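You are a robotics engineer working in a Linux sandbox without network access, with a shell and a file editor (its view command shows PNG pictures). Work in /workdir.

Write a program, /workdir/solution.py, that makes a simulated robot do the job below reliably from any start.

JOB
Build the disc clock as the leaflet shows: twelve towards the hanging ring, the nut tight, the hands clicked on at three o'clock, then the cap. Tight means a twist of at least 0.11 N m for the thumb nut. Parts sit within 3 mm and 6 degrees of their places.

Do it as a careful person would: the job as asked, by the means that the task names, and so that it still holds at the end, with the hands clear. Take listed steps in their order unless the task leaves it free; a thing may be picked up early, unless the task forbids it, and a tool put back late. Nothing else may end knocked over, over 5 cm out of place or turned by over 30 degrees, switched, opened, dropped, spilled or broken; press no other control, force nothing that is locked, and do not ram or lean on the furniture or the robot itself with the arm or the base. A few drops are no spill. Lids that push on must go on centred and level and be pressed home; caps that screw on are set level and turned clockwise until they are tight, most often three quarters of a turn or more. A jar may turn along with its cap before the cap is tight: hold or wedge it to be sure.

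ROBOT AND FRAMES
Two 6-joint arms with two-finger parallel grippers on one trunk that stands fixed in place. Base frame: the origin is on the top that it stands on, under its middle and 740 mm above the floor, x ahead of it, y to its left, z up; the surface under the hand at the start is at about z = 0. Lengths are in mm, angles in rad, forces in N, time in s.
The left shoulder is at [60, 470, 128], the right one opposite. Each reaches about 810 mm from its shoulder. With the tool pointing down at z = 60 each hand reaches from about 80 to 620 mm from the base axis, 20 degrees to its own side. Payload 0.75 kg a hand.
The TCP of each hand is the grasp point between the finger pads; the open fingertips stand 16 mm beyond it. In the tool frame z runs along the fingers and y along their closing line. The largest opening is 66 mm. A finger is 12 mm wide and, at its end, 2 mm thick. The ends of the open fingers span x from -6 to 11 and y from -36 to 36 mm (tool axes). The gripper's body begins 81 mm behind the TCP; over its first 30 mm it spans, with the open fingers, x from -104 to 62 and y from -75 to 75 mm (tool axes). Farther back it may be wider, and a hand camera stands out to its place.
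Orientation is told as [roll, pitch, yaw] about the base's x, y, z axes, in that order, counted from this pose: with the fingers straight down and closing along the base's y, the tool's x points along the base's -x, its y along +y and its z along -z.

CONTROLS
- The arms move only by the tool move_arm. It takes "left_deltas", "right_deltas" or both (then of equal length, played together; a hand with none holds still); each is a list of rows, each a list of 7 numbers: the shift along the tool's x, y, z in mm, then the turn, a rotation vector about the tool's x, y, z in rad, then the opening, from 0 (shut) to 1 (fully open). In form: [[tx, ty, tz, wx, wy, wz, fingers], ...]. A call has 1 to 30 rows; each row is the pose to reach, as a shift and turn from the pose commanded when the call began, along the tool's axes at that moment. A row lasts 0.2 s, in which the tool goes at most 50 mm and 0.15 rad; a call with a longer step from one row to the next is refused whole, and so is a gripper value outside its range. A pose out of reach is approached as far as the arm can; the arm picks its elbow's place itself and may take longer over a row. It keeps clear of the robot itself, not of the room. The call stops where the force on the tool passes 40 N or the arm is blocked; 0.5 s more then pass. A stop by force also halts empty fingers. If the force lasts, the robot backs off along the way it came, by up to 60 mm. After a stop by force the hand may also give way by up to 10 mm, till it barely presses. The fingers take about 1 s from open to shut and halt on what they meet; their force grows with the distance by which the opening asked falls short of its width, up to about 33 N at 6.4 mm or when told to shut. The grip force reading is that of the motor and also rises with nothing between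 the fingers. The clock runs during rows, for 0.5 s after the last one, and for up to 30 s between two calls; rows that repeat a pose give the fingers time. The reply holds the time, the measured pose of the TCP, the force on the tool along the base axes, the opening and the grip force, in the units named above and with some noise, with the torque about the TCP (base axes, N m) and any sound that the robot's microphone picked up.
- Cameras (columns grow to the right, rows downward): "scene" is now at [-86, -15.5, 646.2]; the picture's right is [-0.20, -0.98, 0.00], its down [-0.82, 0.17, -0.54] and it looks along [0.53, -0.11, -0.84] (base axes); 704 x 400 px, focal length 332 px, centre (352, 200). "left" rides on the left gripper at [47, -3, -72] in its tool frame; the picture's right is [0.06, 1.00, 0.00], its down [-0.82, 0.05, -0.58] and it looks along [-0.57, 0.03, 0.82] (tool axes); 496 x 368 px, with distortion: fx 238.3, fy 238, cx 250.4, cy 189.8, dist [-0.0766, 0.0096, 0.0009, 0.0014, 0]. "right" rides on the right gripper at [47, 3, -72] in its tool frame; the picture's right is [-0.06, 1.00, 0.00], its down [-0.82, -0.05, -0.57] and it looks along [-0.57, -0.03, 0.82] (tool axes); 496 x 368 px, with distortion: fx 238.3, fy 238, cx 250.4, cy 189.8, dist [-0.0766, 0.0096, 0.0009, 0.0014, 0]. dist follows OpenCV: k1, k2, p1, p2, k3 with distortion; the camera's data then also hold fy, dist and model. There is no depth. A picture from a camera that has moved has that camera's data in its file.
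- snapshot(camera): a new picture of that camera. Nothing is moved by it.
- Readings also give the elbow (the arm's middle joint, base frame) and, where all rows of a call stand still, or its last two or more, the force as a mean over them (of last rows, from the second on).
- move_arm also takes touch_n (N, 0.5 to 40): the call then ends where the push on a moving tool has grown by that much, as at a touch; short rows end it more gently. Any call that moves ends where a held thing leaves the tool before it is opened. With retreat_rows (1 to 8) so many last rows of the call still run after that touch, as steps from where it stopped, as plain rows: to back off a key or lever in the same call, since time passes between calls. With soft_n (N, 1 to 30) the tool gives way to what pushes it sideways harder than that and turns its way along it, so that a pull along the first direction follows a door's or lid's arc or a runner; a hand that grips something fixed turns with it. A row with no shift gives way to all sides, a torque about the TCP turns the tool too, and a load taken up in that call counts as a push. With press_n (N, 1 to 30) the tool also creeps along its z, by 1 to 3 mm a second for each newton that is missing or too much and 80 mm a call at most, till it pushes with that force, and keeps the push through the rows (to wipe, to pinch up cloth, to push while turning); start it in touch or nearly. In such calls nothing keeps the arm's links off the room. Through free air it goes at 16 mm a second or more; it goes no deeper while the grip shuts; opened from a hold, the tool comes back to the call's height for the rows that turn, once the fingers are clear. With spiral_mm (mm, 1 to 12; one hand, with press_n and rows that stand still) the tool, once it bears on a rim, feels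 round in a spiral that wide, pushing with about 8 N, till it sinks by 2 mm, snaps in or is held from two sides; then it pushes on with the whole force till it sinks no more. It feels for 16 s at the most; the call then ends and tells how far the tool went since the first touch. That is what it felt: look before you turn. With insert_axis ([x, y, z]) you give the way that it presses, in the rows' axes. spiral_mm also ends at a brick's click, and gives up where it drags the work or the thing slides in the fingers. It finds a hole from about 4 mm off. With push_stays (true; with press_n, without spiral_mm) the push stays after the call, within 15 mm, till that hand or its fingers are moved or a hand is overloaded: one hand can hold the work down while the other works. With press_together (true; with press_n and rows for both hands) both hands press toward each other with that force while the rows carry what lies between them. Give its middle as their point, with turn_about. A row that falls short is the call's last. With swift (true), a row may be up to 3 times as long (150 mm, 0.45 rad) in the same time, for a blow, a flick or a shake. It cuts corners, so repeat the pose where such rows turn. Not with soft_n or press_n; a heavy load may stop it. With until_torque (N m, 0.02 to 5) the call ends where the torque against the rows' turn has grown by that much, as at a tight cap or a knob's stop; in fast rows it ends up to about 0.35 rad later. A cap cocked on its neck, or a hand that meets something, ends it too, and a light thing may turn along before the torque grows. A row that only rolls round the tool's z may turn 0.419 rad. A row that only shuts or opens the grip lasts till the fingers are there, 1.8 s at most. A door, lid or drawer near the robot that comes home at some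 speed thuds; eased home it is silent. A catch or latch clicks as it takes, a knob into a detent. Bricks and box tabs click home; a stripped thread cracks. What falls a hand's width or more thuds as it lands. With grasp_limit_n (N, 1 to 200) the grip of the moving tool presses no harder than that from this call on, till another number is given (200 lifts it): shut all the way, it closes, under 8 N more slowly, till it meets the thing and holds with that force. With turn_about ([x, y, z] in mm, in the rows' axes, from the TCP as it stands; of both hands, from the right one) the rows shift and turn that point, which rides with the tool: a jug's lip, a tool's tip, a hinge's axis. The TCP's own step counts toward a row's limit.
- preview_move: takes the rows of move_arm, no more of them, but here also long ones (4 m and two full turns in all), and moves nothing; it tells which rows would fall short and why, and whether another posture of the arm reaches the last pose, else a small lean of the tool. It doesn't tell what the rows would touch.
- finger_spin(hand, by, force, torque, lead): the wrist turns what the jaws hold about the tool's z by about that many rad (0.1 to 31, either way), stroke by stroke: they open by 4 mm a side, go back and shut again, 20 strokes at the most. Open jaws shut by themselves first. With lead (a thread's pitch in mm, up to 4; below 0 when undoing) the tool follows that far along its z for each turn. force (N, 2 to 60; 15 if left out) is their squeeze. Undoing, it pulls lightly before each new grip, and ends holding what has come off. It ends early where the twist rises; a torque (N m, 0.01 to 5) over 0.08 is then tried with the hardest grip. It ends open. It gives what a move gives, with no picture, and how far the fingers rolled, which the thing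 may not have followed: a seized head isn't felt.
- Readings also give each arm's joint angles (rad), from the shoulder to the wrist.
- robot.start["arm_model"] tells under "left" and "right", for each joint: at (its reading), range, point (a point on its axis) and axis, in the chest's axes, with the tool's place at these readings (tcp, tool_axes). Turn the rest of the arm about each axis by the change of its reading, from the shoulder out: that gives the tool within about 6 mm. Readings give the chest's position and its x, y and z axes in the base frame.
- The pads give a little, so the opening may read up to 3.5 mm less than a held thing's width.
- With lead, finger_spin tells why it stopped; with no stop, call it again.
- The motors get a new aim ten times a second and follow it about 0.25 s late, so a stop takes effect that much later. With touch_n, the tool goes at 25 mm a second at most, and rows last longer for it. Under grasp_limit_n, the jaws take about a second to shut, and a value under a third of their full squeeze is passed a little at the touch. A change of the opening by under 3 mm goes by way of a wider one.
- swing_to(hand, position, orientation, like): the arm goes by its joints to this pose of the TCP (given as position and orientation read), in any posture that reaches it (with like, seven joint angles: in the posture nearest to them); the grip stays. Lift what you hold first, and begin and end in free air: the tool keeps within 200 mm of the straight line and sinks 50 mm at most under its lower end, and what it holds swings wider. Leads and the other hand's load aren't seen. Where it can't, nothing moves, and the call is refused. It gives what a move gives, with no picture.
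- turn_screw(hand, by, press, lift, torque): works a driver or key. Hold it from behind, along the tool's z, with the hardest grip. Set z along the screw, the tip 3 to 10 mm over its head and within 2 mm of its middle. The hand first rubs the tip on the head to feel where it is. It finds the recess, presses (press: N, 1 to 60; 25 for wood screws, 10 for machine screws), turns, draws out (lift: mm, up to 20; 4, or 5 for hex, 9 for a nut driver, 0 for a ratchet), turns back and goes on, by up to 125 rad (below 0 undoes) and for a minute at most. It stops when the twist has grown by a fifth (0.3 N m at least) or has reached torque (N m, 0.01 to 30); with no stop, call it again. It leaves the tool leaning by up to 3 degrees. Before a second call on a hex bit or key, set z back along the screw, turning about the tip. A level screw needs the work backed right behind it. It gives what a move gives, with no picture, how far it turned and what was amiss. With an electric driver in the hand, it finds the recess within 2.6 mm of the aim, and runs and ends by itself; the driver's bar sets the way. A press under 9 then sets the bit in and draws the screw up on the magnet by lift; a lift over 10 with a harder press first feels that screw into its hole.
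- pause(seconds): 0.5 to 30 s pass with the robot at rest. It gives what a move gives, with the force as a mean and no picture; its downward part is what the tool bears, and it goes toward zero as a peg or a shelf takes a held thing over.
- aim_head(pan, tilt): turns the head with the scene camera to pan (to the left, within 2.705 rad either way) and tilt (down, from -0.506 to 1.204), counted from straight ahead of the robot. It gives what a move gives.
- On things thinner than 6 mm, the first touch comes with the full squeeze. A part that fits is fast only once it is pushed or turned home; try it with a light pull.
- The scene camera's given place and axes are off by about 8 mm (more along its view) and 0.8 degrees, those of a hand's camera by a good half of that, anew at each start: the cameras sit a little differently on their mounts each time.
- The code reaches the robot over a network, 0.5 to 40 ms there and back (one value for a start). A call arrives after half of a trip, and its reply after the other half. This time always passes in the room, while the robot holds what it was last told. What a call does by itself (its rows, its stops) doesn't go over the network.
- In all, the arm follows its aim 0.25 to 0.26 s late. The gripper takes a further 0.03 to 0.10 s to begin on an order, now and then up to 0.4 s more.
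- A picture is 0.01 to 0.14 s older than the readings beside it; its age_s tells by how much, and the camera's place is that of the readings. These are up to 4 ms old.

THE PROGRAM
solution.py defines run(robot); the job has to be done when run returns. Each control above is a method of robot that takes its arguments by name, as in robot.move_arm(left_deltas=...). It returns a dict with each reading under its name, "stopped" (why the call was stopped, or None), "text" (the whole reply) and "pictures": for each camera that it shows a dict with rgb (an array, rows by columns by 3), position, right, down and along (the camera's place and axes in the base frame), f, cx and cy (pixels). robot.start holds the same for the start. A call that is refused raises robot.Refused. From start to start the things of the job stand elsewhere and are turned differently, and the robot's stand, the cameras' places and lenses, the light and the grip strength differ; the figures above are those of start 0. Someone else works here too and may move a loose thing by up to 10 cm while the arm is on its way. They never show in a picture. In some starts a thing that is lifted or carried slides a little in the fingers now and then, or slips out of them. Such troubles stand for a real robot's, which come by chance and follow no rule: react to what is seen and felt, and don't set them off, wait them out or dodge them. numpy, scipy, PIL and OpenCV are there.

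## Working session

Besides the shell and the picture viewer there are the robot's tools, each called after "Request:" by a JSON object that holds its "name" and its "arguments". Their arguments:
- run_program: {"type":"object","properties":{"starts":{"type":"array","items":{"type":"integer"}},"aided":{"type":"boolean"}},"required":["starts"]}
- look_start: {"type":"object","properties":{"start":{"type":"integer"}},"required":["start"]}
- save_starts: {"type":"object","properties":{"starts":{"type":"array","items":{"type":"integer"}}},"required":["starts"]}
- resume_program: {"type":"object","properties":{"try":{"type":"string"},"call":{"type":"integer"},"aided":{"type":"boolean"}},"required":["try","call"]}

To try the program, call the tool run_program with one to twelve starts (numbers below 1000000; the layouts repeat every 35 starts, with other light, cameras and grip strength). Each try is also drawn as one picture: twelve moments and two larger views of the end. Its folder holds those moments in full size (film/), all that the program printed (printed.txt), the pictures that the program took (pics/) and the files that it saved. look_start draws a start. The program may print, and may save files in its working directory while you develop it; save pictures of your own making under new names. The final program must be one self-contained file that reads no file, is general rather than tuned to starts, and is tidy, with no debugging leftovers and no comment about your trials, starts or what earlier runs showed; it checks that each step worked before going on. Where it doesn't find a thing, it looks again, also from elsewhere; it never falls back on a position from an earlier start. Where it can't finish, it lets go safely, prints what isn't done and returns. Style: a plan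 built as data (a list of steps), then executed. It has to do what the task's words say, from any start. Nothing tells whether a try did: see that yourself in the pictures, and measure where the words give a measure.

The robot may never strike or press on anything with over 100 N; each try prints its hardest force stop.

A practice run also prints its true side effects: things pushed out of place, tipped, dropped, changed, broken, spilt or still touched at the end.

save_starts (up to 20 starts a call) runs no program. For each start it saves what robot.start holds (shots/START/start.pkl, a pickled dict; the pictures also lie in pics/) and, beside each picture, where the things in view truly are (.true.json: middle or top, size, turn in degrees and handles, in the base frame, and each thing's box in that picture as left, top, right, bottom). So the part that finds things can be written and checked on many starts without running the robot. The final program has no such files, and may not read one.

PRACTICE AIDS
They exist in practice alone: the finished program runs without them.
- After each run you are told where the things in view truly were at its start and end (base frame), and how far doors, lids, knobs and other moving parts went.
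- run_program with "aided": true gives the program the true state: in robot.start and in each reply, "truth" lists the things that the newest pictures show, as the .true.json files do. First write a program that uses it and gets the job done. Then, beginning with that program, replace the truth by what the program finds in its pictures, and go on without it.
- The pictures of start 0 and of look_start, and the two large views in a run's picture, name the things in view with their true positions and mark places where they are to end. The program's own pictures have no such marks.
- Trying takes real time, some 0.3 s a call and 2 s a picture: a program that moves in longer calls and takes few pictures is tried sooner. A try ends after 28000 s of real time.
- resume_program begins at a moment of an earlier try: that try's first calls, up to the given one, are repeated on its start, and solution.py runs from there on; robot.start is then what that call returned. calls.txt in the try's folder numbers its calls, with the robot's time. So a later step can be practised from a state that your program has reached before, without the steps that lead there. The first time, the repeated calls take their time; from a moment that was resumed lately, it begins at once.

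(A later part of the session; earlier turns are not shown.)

```bash
cd /workdir && ls && cat ex8.py && cat ex9.py && wc -l src/*.py
```

```text
__pycache__
an1.py
an2.py
an20.py
an21.py
an3.py
an4.py
an5.py
an6.py
an7.py
an8.py
an9.py
build.py
dbg.py
dev.py
dev_stub.py
devrun.py
e1.py
e2.py
e3.py
e4.py
endv.py
ex1.py
ex2.py
ex3.py
ex4.py
ex5.py
ex6.py
ex7.py
ex8.py
ex9.py
grid.py
holds.py
k1.py
kin.py
lg.py
lib.py
mont.py
mont2.py
off.py
pics
pv.py
runs
shots
solution.py
src
start0
sub.py
t1.py
t10.py
t11.py
t12.py
t13.py
t14.py
t2.py
t3.py
t30.py
t4.py
t5.py
t6.py
t7.py
t8.py
t9.py
tab.py
tc.py
tcd.py
th.py
ti.py
tj.py
tl.py
tl2.py
tmp
tp.py
tr.py
tr2.py
tt.py
tt2.py
tt3.py
tt4.py
tt5.py
tt6.py
tt7.py
tw.py
tw2.py
v.py
vis.py
x.py
yaws.py
z.py
"""full logged run in which one clock hand is let fall on its way to the clock"""
import sys; sys.path.insert(0,'/workdir')
import devrun,lib,numpy as np
from lib import *
from devrun import log,G,NAMES
def main(robot,first=0,state=None):
    rng=np.random.default_rng(int(abs(sum(robot.start['right_position'])+sum(robot.start['left_position']))*10))
    victims=[[MINUTE_HAND],[HOUR_HAND],[HOUR_HAND,MINUTE_HAND]][rng.choice(3,p=[.45,.2,.35])]; put=Builder.put_on
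    def put_on(b,arm,part):
        if part in victims:
            victims.remove(part); u=rng.uniform(0.3,1.0); spot=arm.tool[:3,3]*(1-u)+u*b.room.plaque[:3,3]
            b.approach(arm,spot,rng.uniform(100,114),arm.joints[5])
            arm.opening=part.width+6; arm.send([arm.aim]*4); arm.grip(0)
            for cam in ('scene',arm.side): b.link.snapshot(cam)
            t=G['spy'].T[NAMES[part.name]]; print(f"let fall {part.name} @{G['spy'].n} u{u:.2f} to {t['centre']} t{t['tilt']}")
            raise Trouble('test drop')
        put(b,arm,part)
    Builder.put_on=put_on
    devrun.main(robot,first,99,state)
"""logged runs: 176/183 get a dial that is seated askew; the others get a forced drop of a clock hand"""
import sys; sys.path.insert(0,'/workdir')
import devrun,lib,ex8,numpy as np
from lib import *
def main(robot):
    key=round(robot.start['right_position'][0]+robot.start['left_position'][0]+robot.start['left_position'][2],1)
    print('key',key)
    if key in KEYS:
        tighten=Builder.tighten_nut; first=[1]
        DIAL.direction=-4.5*DEG
        def t(b):
            DIAL.direction=3.2*DEG; tighten(b)
        Builder.tighten_nut=t
        lib.PLAN[12]=(lib.PLAN[12][0],t,())
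        devrun.main(robot)
    else: ex8.main(robot)
KEYS=set()
   146 src/a_geometry.py
   384 src/b_picture.py
   218 src/c_survey.py
   213 src/d_arm.py
   149 src/e_parts.py
   185 src/f_room.py
   276 src/g_scout.py
   539 src/h_builder.py
    54 src/i_plan.py
  2164 total
```

```bash
cd /workdir && cat src/h_builder.py
```

```text
# ---------------------------------------------------------------- the work

EASY_REACH = 548.0                   # from the right shoulder to the plaque's middle
HELD_UP = 3.0                        # the force reading above which a part that is lowered has met something
NUT_STROKE = 2.35                    # the wrist rolls from minus this to plus this
CLICK_FORCES = 3, 5, 7, 10, 13
TRIAL_TWISTS = 0.2, 0.2, 0.18, 0.17, 0.17, 0.16, 0.16, 0.15   # N m, well over the 0.11 that count as tight
LIGHT_SQUEEZE = 16                   # N
POCKET_NECK = 16.5                   # below this height the movement is past the pocket's bevelled rim


class Builder(Scout):
    """Fetches and mounts the parts."""

    def __init__(self, robot):
        super().__init__(robot)
        self.offered = set()         # the parts that have left the hand at the clock
        self.origin = None           # where the part in hand was taken
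        self.missed = []             # where the tool has just failed to take a part
        self.tight = False           # whether the nut has borne the trial twists since it was last slackened
        self.doubts = []             # what could not be made sure of

    def draw_plaque_near(self):
        """Pulls the plaque by its pocket towards the right arm, if that could hardly reach it."""
        plaque, shoulder = self.room.plaque, self.arms["right"].chain.shoulder
        way = (shoulder - plaque[:3, 3]) * [1, 1, 0]
        if length(way) < EASY_REACH + 8:
            return
        arm, shift = self.use("left"), unit(way) * min(length(way) - EASY_REACH, 44)
        start = min((level_frame(plaque[:3, 3], np.arctan2(way[1], way[0])) @ grip(15.5, side) for side in (-90, 90)),
                    key=lambda tool: self.room.strain(arm, tool))
        arm.opening = 20
        self.travel(arm, shifted(start, 15 * UP))
        for stretch in (0, length(shift) + 15, length(shift) + 8):
            arm.go(shifted(start, unit(way) * stretch), 5)
        self.survey.reset("plaque", shifted(plaque, shift), 8, 8 * DEG)
        self.let_go(arm)
        arm.opening = FULL_OPENING
        self.view(arm, self.room.plaque[:3, 3], 130, back=35)
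        if apart(self.room.plaque[:3, 3], shoulder) > EASY_REACH + 25:
            raise Trouble("the plaque is too far from the right arm")

    # ------------------------------------------------------------ taking parts

    def upright(self, part, place):
        """The frame by which the hand goes. A round part that leans is taken from straight above."""
        if part.period and 3.5 * DEG < lean(place) < 25 * DEG:
            return place
        return level_frame(placed(place, UP * part.height / 2) - UP * part.height / 2, heading(place))

    def dip(self, part, tool):
        """How far the fingertips would reach into what lies under them."""
        tips = placed(tool, [[x, y * part.width / 2, FINGER_END] for x in (-3, 10) for y in (-1.4, -1, 1, 1.4)])
        return max(0, (self.room.ground(tips) + 0.3 - tips[:, 2]).max())

    def grasp(self, part, place, grip):
        """The tool's frame for this grip. For a round part that lies flat, the fingertips stay above the ground."""
        tool = self.upright(part, place) @ grip
        flat = not part.period and place[2, 3] < self.room.ground(place[:3, 3]) + 4
        return shifted(tool, UP * self.dip(part, tool) * flat)

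    def misses(self, tool):
        """How often the tool, turned about like this, has just failed to take a part."""
        return sum(length(difference(tool, each)[3:]) < 0.4 for each in self.missed)

    def leaning_strain(self, arm, tool):
        """How awkward it is to bring the tool down to this frame, in which its body may hang low."""
        strain = max(self.room.strain(arm, each) for each in (tool, raised(tool @ frame(-25 * UP), CARRY + 15)))
        return strain + 4 * max(0, 12 - self.room.headroom(tool))

    def choose_grip(self, arm, part, place, picture):
        """The grip that has room at the fingertips and suits the arm both here and at the clock.

        Beside something tall the hand may lean. A grip that has missed is shunned.
        """
        room = self.room
        beside = [[x, side * (part.width / 2 + y), FINGER_END - 2]
                  for x in range(-5, 13, 2) for y in range(4, 15, 2) for side in (-1, 1)]

        def cost(grip):
            tool, end = self.grasp(part, place, grip), room.seat(part) @ grip
            total = room.strain(arm, tool) + room.strain(arm, shifted(tool, 25 * UP)) + 80 * lean(grip)
            total += 12 * self.misses(tool) + (15 * room.crowding(tool, arm.opening) if part.fallen else 0)
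            total += 8 * max(0, self.dip(part, self.upright(part, place) @ grip) - 2.5)
            if part.period > np.pi:
                total += room.strain(arm, end) + room.strain(arm, raised(end, CARRY))
                total += 8 * abs(np.sin(tool_yaw(grip))) * (part is not DIAL)
            else:
                total += 150 * picture.clutter(placed(tool, beside))
            if not part.period and lean(place) > 10 * DEG:
                total += 300 * (place[:3, 2] @ tool[:3, 1] / np.sin(lean(place))) ** 2
            return total

        best = min(part.grips, key=cost)
        if cost(best) > 25:
            best = min([best] + [pitched(grip, angle * DEG) for grip in part.grips for angle in (-18, 18)], key=cost)
        if cost(best) == np.inf:
            raise Trouble(f"the {part.name} is out of reach")
        return best

    def pick_up(self, arm, part, place, picture):
        """Takes the part that the picture shows at about this place, and lifts it a little."""
        arm.opening = min(part.width + 15, FULL_OPENING)
        for _ in range(2):
            rough, grip = place, self.choose_grip(arm, part, place, picture)
            place = self.locate(part, self.hover(arm, part, self.grasp(part, rough, grip)), rough, 3, seen=True)
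            if place is None:
                raise Trouble(f"the {part.name} is no longer where it was seen")
            if not part.period:
                place = turned(place, heading(rough) - heading(place))
            if length(place[:3, 2] - rough[:3, 2]) < 0.2:
                break
        self.seize(arm, part, place, self.grasp(part, place, grip), part.width)
        self.check_hold(arm, arm.look(), first=True)

    def hover(self, arm, part, tool):
        """Goes to a little short of the tool's frame and looks. If there is no way there, that counts as a miss."""
        self.missed.append(tool)
        self.travel(arm, tool @ frame((0, 0, -part.height - 12)))
        self.missed.pop()
        return self.look(arm)

    def seize(self, arm, part, place, tool, width):
        """Comes down to the tool's frame, shuts the fingers on the part, which is so wide there, and lifts it."""
        self.missed.append(tool)
        arm.come_down(tool, part.height + 4)
        held = inverse(arm.tool) @ place
        held[1, 3] = (inverse(tool) @ place)[1, 3]
        arm.grip(0)
        self.survey.loosen("board", [1, 1, 0.5 * DEG])
        if abs(arm.width + 1 - width) > 3.5:
            raise Trouble(f"the fingers did not get hold of the {part.name}")
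        arm.load, arm.held, arm.span, self.origin, self.missed = part, held, width, place, []
        arm.go(tool @ frame((0, 0, -14)), 4)

    def check_hold(self, arm, picture, first=False):
        """Finds in the picture where the load sits in the fingers. After the first time it can only have slid."""
        part, mount, pinch = arm.load, self.survey.mount(arm.side), frame((PAD_MIDDLE, 0, FINGER_END - 3))

        def slid(sinks, pitches=(0,), yaws=(0,)):
            return [pinch @ frame(sink * UP, turn((0, pitch * DEG, yaw * DEG))) @ inverse(pinch) @ arm.held
                    for sink in sinks for pitch in pitches for yaw in (yaws if part.period > np.pi else (0,))]

        self.check_width(arm)
        fit = part.shape.fit(picture, mount, slid([0], yaws=range(-9, 10, 3)), (3, 8) if first else (0, 0),
                             [1.2 if first else 0.35, 0.5, 1.0, 0.015, 0.03, 0.05])
        if fit.quality < 0.7:
            groups = [slid([sink], pitches) for sink in range(-2, 12, 2) for pitches in ([0], range(-30, 31, 5))]
            groups += [slid([sink], yaws=range(-44, 45, 2)) for sink in (0, 3) if part.period > np.pi]
            other = max((part.shape.fit(picture, mount, guesses, (3, 4), [0.8, 0.6, 1.0, 0.015, 0.06, 0.05])
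                         for guesses in groups), key=lambda each: each.merit)
            fit = other if other.quality > max(0.6, fit.quality + 0.2) else fit
        if fit.quality < 0.4:
            raise Trouble(f"the {part.name} does not show in the fingers")
        arm.held = fit.frame
        if lean(arm.held) > (12 if part.period else 7) * DEG:
            raise Trouble(f"the {part.name} does not sit straight in the fingers")

    def carries(self, arm):
        """Tells whether the hand has a load. If that has slipped out, the spot is noted."""
        if arm.load and arm.width < arm.span - 5:
            self.note_parting(arm, arm.tool)
        return arm.load is not None

    def note_parting(self, arm, tool):
        lying = tool @ arm.held
        spot = lying[:3, 3] * [1, 1, 0]
        if apart(spot, self.room.plaque[:3, 3]) > 45:
            self.offered.discard(arm.load)
        self.last_spots[arm.load] = spot
        self.laid[arm.load], arm.load = level_frame(spot + self.room.ground(spot) * UP, heading(lying)), None

    def check_width(self, arm):
        part = arm.load
        if not self.carries(arm):
            raise Trouble(f"the {part.name} slipped out of the fingers")

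    def lay_down(self, arm, stance=None):
        """Puts the load on a free, flat spot near where it was taken, or else in the open.

        stance is the tool's frame over such a spot, if the tool is to lean; any heading will then do.
        Leaning fingers draw back level, so that they do not lift what rests against them.
        """
        part, room, home = arm.load, self.room, self.origin[:3, 3]
        if stance is not None or apart(home, room.plaque[:3, 3]) < PLAQUE_HALF:
            home = np.array(OPEN_SPACE[arm.side])
        picture = self.view(arm, home, CARRY, roll=arm.joints[5])
        self.check_width(arm)
        middle, best = placed(arm.tool @ arm.held, UP * part.height / 2), (np.inf, None)
        if stance is None:
            above = max(arm.tool[2, 3] - middle[2] + part.height / 2, FINGER_END) + 0.5
            stances = [frame(np.r_[arm.tool[:2, 3] - middle[:2], above], arm.tool[:3, :3])]
            hover = part.extent * np.sin(lean(arm.held)) + 8
        else:
            stances, hover = [level_frame((0, 0, 0), yaw * DEG) @ stance for yaw in range(0, 360, 30)], 12
        disc = at_height(np.vstack([circle(radius, 16)[0] for radius in np.linspace(3, part.extent + 12, 6)]), 0)
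        for shift in np.vstack([at_height(circle(distance, 12)[0], 0) for distance in (10, 35, 60, 85, 120)]):
            spot = middle * [1, 1, 0] + shift
            ground = room.ground(spot + disc)
            flat = np.ptp(ground) == 0 and ground[0] <= BOARD_TOP and (spot + disc)[:, 0].min() > TABLE[0][0] + 30
            if flat and room.may_lie(spot + disc).all():
                spot = spot + ground[0] * UP
                cost = 200 * picture.clutter(spot + disc) + length(shift) / 20 + 4 * (ground[0] == 0)
                for tool in (shifted(each, spot) for each in stances):
                    if cost < best[0]:
                        best = min(best, (cost + self.leaning_strain(arm, tool), tool), key=lambda each: each[0])
        if best[1] is None:
            raise Trouble(f"there is no free spot for the {part.name}")
        self.travel(arm, shifted(best[1], (hover + 8) * UP))
        self.check_width(arm)
        self.look(arm)
        arm.come_down(best[1], hover)
        self.note_parting(arm, best[1])
        if stance is not None:
            arm.grip(arm.width + 16)
            arm.go(shifted(arm.tool, -28 * arm.tool[:3, 2] * [1, 1, 0.15]), 5)
        self.let_go(arm)

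    def fetch(self, arm, part):
        """Finds the part and takes it. A hand of the clock that may have fallen is first brought face up."""
        sight = None if part in self.last_spots else self.find(arm, part)
        if part.fallen and (sight is None or sight[0][2, 3] < part.rest - 3):
            sight = None
            self.bring_face_up(arm, part)
        self.pick_up(arm, part, *(sight or self.find(arm, part)))

    def bring_face_up(self, arm, part):
        """Moves a fallen hand of the clock till it lies face up, with room for the fingers beside its hub."""
        for _ in range(6):
            place = self.find_fallen(arm, part)
            if place is None:
                return
            crowding = min(self.room.crowding(self.grasp(part, place, each), part.width + 15) for each in part.grips)
            if place[2, 2] > 0.7 and crowding < 0.5:
                self.laid[part] = place
                return
            self.move_fallen(arm, part, place)
        raise Trouble(f"the {part.name} does not come to lie face up")

    def move_fallen(self, arm, part, place):
        """Takes a fallen hand to a free spot. If the grip allows, it is laid down so that it tips to its next face."""
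        hub = level_frame(placed(place, UP * part.height / 2), heading(place))

        def crowding(move):
            return self.room.crowding(hub @ move.hold, move.width + 9)

        def cost(move):
            tool = hub @ move.hold
            return move.penalty + 30 * (crowding(move) + self.misses(tool)) + self.leaning_strain(arm, tool)

        move = min(fallen_moves(part, inverse(hub) @ place), key=cost)
        if crowding(move) > 2:
            raise Trouble(f"the {part.name} lies where the fingers have no room")
        arm.opening = move.width + 9
        self.hover(arm, part, hub @ move.hold)
        self.seize(arm, part, place, hub @ move.hold, move.width)
        self.lay_down(arm, frame(9 * UP, turn((move.roll * DEG, 0, 0))) @ move.hold if move.roll else None)

    def let_go(self, arm):
        """Stops pressing, opens the fingers a little and lifts them."""
        arm.load = None
        if abs(arm.push_back) > HELD_UP:
            arm.push(0)
        if arm.opening == 0:
            arm.grip(arm.width + 11)
        arm.go(shifted(arm.tool, 18 * UP), 5)

    def recover(self):
        """After trouble: lays down what is carried and lifts the hands."""
        for arm in self.arms.values():
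            if self.carries(arm):
                self.lay_down(arm)
            elif arm.tool[2, 3] < CARRY - 20:
                self.let_go(arm)

    def clear_hands(self):
        for arm in self.arms.values():
            self.park(arm)

    # ------------------------------------------------------------ mounting parts

    def mount(self, part, finish=None):
        """Fetches the part, puts it on the clock and checks that it is there. finish is done before letting go."""
        arm = self.use(part.hand)
        place, picture = self.inspect(arm, part) if part in self.offered else (None, None)
        if not self.is_placed(part, place):
            if place is None:
                self.fetch(arm, part)
            else:
                self.pick_up(arm, part, place, picture)
            self.put_on(arm, part)
            if finish:
                finish(self, arm)
            self.let_go(arm)
            place, _ = self.inspect(arm, part)
        if not self.is_placed(part, place):
            raise Trouble(f"the {part.name} is not in its place")
        self.secure(arm, part)
        self.room.built.add(part)

    def is_placed(self, part, place):
        if place is None:
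            return False
        off = inverse(self.room.seat(part)) @ place
        return (length(off[:2, 3]) < 5 and off[2, 3] < part.slack and lean(off) < 6 * DEG
                and abs(heading(off)) < 5.5 * DEG)

    def put_on(self, arm, part):
        """Carries the load to the clock and lowers it into its place."""
        def goal(height, spin):
            return shifted(turned(self.room.seat(part), spin), UP * (height - part.seat)) @ inverse(arm.held)

        def strain(spin):
            return sum(self.room.strain(arm, raised(goal(part.seat, spin), height), -NUT_STROKE * (part is NUT))
                       for height in (0, CARRY))

        def posture(height):
            return arm.reach(goal(min(height, part.entry - 1), spin), above=max(height - part.entry + 1, 0))

        spin = min(np.arange(0, 2 * np.pi - 0.01, part.period or 15 * DEG), key=strain)
        self.offered.add(part)
        self.last_spots[part] = self.room.plaque[:3, 3]
        for _ in range(5):
            self.travel(arm, raised(goal(part.entry + 12, spin), CARRY - 14))
            picture = self.look(arm)
            self.check_hold(arm, picture)
            if "plaque" in picture.landmarks and apart(arm.tool[:3, 3], goal(0, spin)[:3, 3]) < 9:
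                arm.follow(arm.line(goal(part.entry + 12, spin), 8, arm.joints), trust=0)
                arm.land(posture(part.entry + 4), arm.held[:3, 3], 0.6, 6)
                if self.is_as_believed(arm):
                    break
        else:
            raise Trouble(f"the {part.name} cannot be brought over its place")
        self.survey.loosen("plaque", [2, 2, 2 * DEG])
        if part is NUT:
            arm.grip(0, LIGHT_SQUEEZE)
        self.lower(arm, part, posture)
        arm.load = None

    def is_as_believed(self, arm):
        """Looks whether the load has slid or the plaque has shifted."""
        before = inverse(self.room.plaque) @ arm.tool @ arm.held
        self.check_hold(arm, self.look(arm))
        change = difference(before, inverse(self.room.plaque) @ arm.tool @ arm.held)
        return length(change[:2]) < 1.3 and abs(change[2]) < 2.5 and length(change[3:]) < 3 * DEG

    def lower(self, arm, part, posture):
        """Goes down step by step through the postures, and wiggles where the load is held up.

        A hand of the clock that is nearly home is left there: if it jams, it would lift the clock.
        """
        level, snaps, wiggles = part.entry + 4, self.link.snaps, [1.5, 2.2, 3.0, 3.0]
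        ground = PLAQUE_TOP if part is MOVEMENT else part.seat
        floor = max(part.seat, ground + FINGER_END - arm.held[2, 3]) + 7 * (part is NUT)
        gate = POCKET_NECK if part is MOVEMENT else floor + 3.5
        while level > floor - 14:
            self.check_width(arm)
            spot, held_up = placed(arm.tool, arm.held[:3, 3]), arm.push_back > HELD_UP
            if spot[2] < (gate if held_up or self.link.snaps > snaps else floor + 1.2):
                if not part.clicks or self.click_home(arm, snaps, CLICK_FORCES[:2 if wiggles else None]):
                    return
                if part is MOVEMENT and spot[2] < floor + 2:
                    return
                if spot[2] < floor + 1.2 and self.click_home(arm, snaps, CLICK_FORCES[2:]):
                    return
                arm.push(3)
                spot, held_up = placed(arm.tool, arm.held[:3, 3]), True
            if not held_up:
                arm.creep(posture(level - part.step) - posture(level))
                level -= part.step
            elif wiggles and spot[2] > floor - 6:
                arm.wiggle(spot - self.room.plaque[:3, 3], wiggles.pop(0))
            else:
                break
        if not (part.fallen and apart(spot, self.room.plaque[:3, 3]) < 4.5 and abs(spot[2] - floor) < 4):
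            raise Trouble(f"the {part.name} does not go on")

    def click_home(self, arm, snaps, forces=CLICK_FORCES):
        """Presses till more than so many snaps were heard, and no harder: that could lever the movement out."""
        for force in forces:
            if self.link.snaps == snaps:
                arm.push(force)
        return self.link.snaps > snaps

    def secure(self, arm, part):
        """Sees to it that, by ear, all fits up to this part's hold. The movement is pressed home through the dial."""
        def missing():
            return sum(each.clicks for each in parts) - len(self.doubts) - self.link.snaps + self.link.pops

        parts = {*self.room.built, part}
        base = DIAL if DIAL in parts else part
        for top in (base, part if part.clicks else base) * 2:
            if missing() <= 0:
                return
            self.press_on(arm, top)
            if not self.is_placed(part, self.inspect(arm, part)[0]):
                raise Trouble(f"the {part.name} is not in its place")
        self.doubts += [f"a click is missing at or under the {part.name}, though it was pressed"] * missing()

    def press_on(self, arm, part):
        """Presses with the fingertips on a part of the clock, to both sides of the spindle and clear of the blades."""
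        top, snaps = DIAL_FACE if part is DIAL else part.seat + part.height, self.link.snaps
        tool = min((self.room.plaque @ grip(top, degrees) for degrees in range(45, 360, 90)),
                   key=lambda each: self.room.strain(arm, each))
        arm.opening = part.straddle
        self.travel(arm, raised(tool, CARRY - 6))
        arm.come_down(tool, CARRY - 12 - tool[2, 3])
        self.click_home(arm, snaps)
        self.let_go(arm)

    def seat_dial(self, side=DIAL.hand):
        """Sees to it that the dial lies flat round the spacer's collar, with twelve towards the ring.

        The hand of this side takes the first look.
        """
        for _ in range(8):
            arm = self.use(side)
            dial = self.see_dial(arm)
            off = (self.room.plaque - dial)[:3, 3] * [1, 1, 0]
            flat = lean(dial) < 1.3 * DEG and length(off) < 1.8
            if flat and abs(wrapped(heading(dial) - heading(self.room.seat(DIAL)))) < 2.0 * DEG:
                return
            if side != DIAL.hand:
                side = DIAL.hand
                continue
            if flat:
                self.turn_dial(arm, dial)
            else:
                self.shift_dial(arm, dial, off)
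            self.survey.loosen("plaque", [2, 2, 1 * DEG])
        raise Trouble("the dial does not come to lie flat and straight")

    def see_dial(self, arm):
        dial, _ = self.inspect(arm, DIAL)
        if dial is None:
            raise Trouble("the dial does not show on the clock")
        return dial

    def shift_dial(self, arm, dial, off):
        """Pushes the dial by its rim till its hole drops over the collar. On the collar it lies aslant."""
        way = unit(off - 40 * dial[:3, 2] * [1, 1, 0])
        rim = level_frame((dial[:3, 3] - DIAL_RADIUS * way) * [1, 1, 0], np.arctan2(way[1], way[0]))
        faces = [(rim @ grip(31, degrees, np.array([-depth, 0, 0]), along), penalty) for degrees, along, depth, penalty
                 in ((180, 0, 9.2, 0), (0, 0, 2.8, 2), (90, 3.5, 4, 4), (-90, 3.5, 4, 4))]
        touch = min(faces, key=lambda face: self.room.strain(arm, face[0]) + face[1])[0]
        arm.opening = 0
        self.travel(arm, shifted(touch, -7 * way))
        arm.go(shifted(touch, (length(off) + 1.2) * way), 1.5)
        arm.go(shifted(touch, -7 * way), 4)

    def turn_dial(self, arm, dial):
        """Shuts the fingers where a stud belongs, which brings it there."""
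        straight = level_frame(dial[:3, 3] * [1, 1, 0] + DIAL.seat * UP, heading(self.room.seat(DIAL)))
        tool = min((straight @ grip(5, 90 * k + side, stud) for k, stud in enumerate(STUDS) for side in (0, 180)),
                   key=lambda each: self.room.strain(arm, each))
        arm.opening = DIAL.width + 12 + 2 * length(placed(dial, STUDS[0]) - placed(straight, STUDS[0]))
        self.travel(arm, shifted(tool, 20 * UP))
        arm.come_down(tool, 12)
        arm.grip(0, LIGHT_SQUEEZE)
        self.let_go(arm)

    # ------------------------------------------------------------ the nut

    def take_nut(self, arm, roll, along, tips, squeeze):
        """Grips the nut on its thread, with the wrist at this roll and the fingertips at this height."""
        def goal():
            return arm.frame_at(self.room.plaque[:3, 3] + UP * (tips + FINGER_END), roll) @ frame((-along, 0, 0))

        self.survey.loosen("plaque", [1.5, 1.5, 2 * DEG])
        if arm.opening == 0:
            arm.push(0)
            arm.grip(NUT.width + 11)
            arm.roll(roll - arm.joints[5])
            self.look(arm)
            arm.go(goal(), 2)
        else:
            arm.opening = NUT.width + 15
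            self.travel(arm, shifted(goal(), 22 * UP))
            self.look(arm)
            arm.come_down(goal(), 14)
        arm.grip(0, squeeze)
        if arm.width < NUT.width / 2:
            self.room.built.discard(NUT)
        if abs(arm.width + 1 - NUT.width) > 2.5:
            raise Trouble("the fingers did not get hold of the nut")

    def turn_nut(self, arm):
        """One stroke, pressing so that the plaque stays put. Tells whether the nut resisted."""
        arm.push(3)
        return bool(arm.roll(NUT_STROKE - arm.joints[5], 0.25, until_torque=0.06))

    def twist_nut(self, arm, torque):
        """A slow stroke with the hardest grip. Tells whether the nut, and not the washer, has borne this torque."""
        self.let_go(arm)
        self.secure(arm, NUT)
        self.take_nut(arm, -0.3, 3.0, 44.0, FULL_SQUEEZE)
        arm.push(3)
        stopped = arm.roll(0.6, 0.03, until_torque=torque)
        return "torque" in str(stopped) and arm.tool[2, 3] - FINGER_END > NUT.seat + 1

    def tighten_nut(self):
        """Runs the nut down with a light grip, which does not lever the movement out, and tries it twice over."""
        arm = self.use(NUT.hand)
        if NUT not in self.room.built:
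            self.mount(NUT, Builder.turn_nut)
        for _ in range(14):
            self.take_nut(arm, -NUT_STROKE, 0.5, 45.0, LIGHT_SQUEEZE)
            borne = 0
            for torque in TRIAL_TWISTS if self.turn_nut(arm) else ():
                borne += self.twist_nut(arm, torque)
                if borne == 2:
                    self.let_go(arm)
                    self.secure(arm, NUT)
                    self.tight = True
                    return
        raise Trouble("the nut does not get tight")

    def keep_dial_straight(self):
        """If the nut has dragged the dial round, it is slackened, the dial is set right and it is tightened again."""
        arm = self.use(NUT.hand)
        for _ in range(4):
            self.room.skew = wrapped(heading(self.see_dial(arm)) - heading(self.room.plaque))
            if abs(self.room.skew) > 5 * DEG:
                self.slacken_nut(arm)
                self.seat_dial()
            if self.tight:
                return
            self.tighten_nut()
        raise Trouble("the dial turns with the nut")

    def slacken_nut(self, arm):
        self.tight = False
        self.take_nut(arm, 1.0, 2.0, 44.5, FULL_SQUEEZE)
        for _ in range(2):
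            arm.push(5)
            arm.roll(-1.0, 0.04)
        self.let_go(arm)
```

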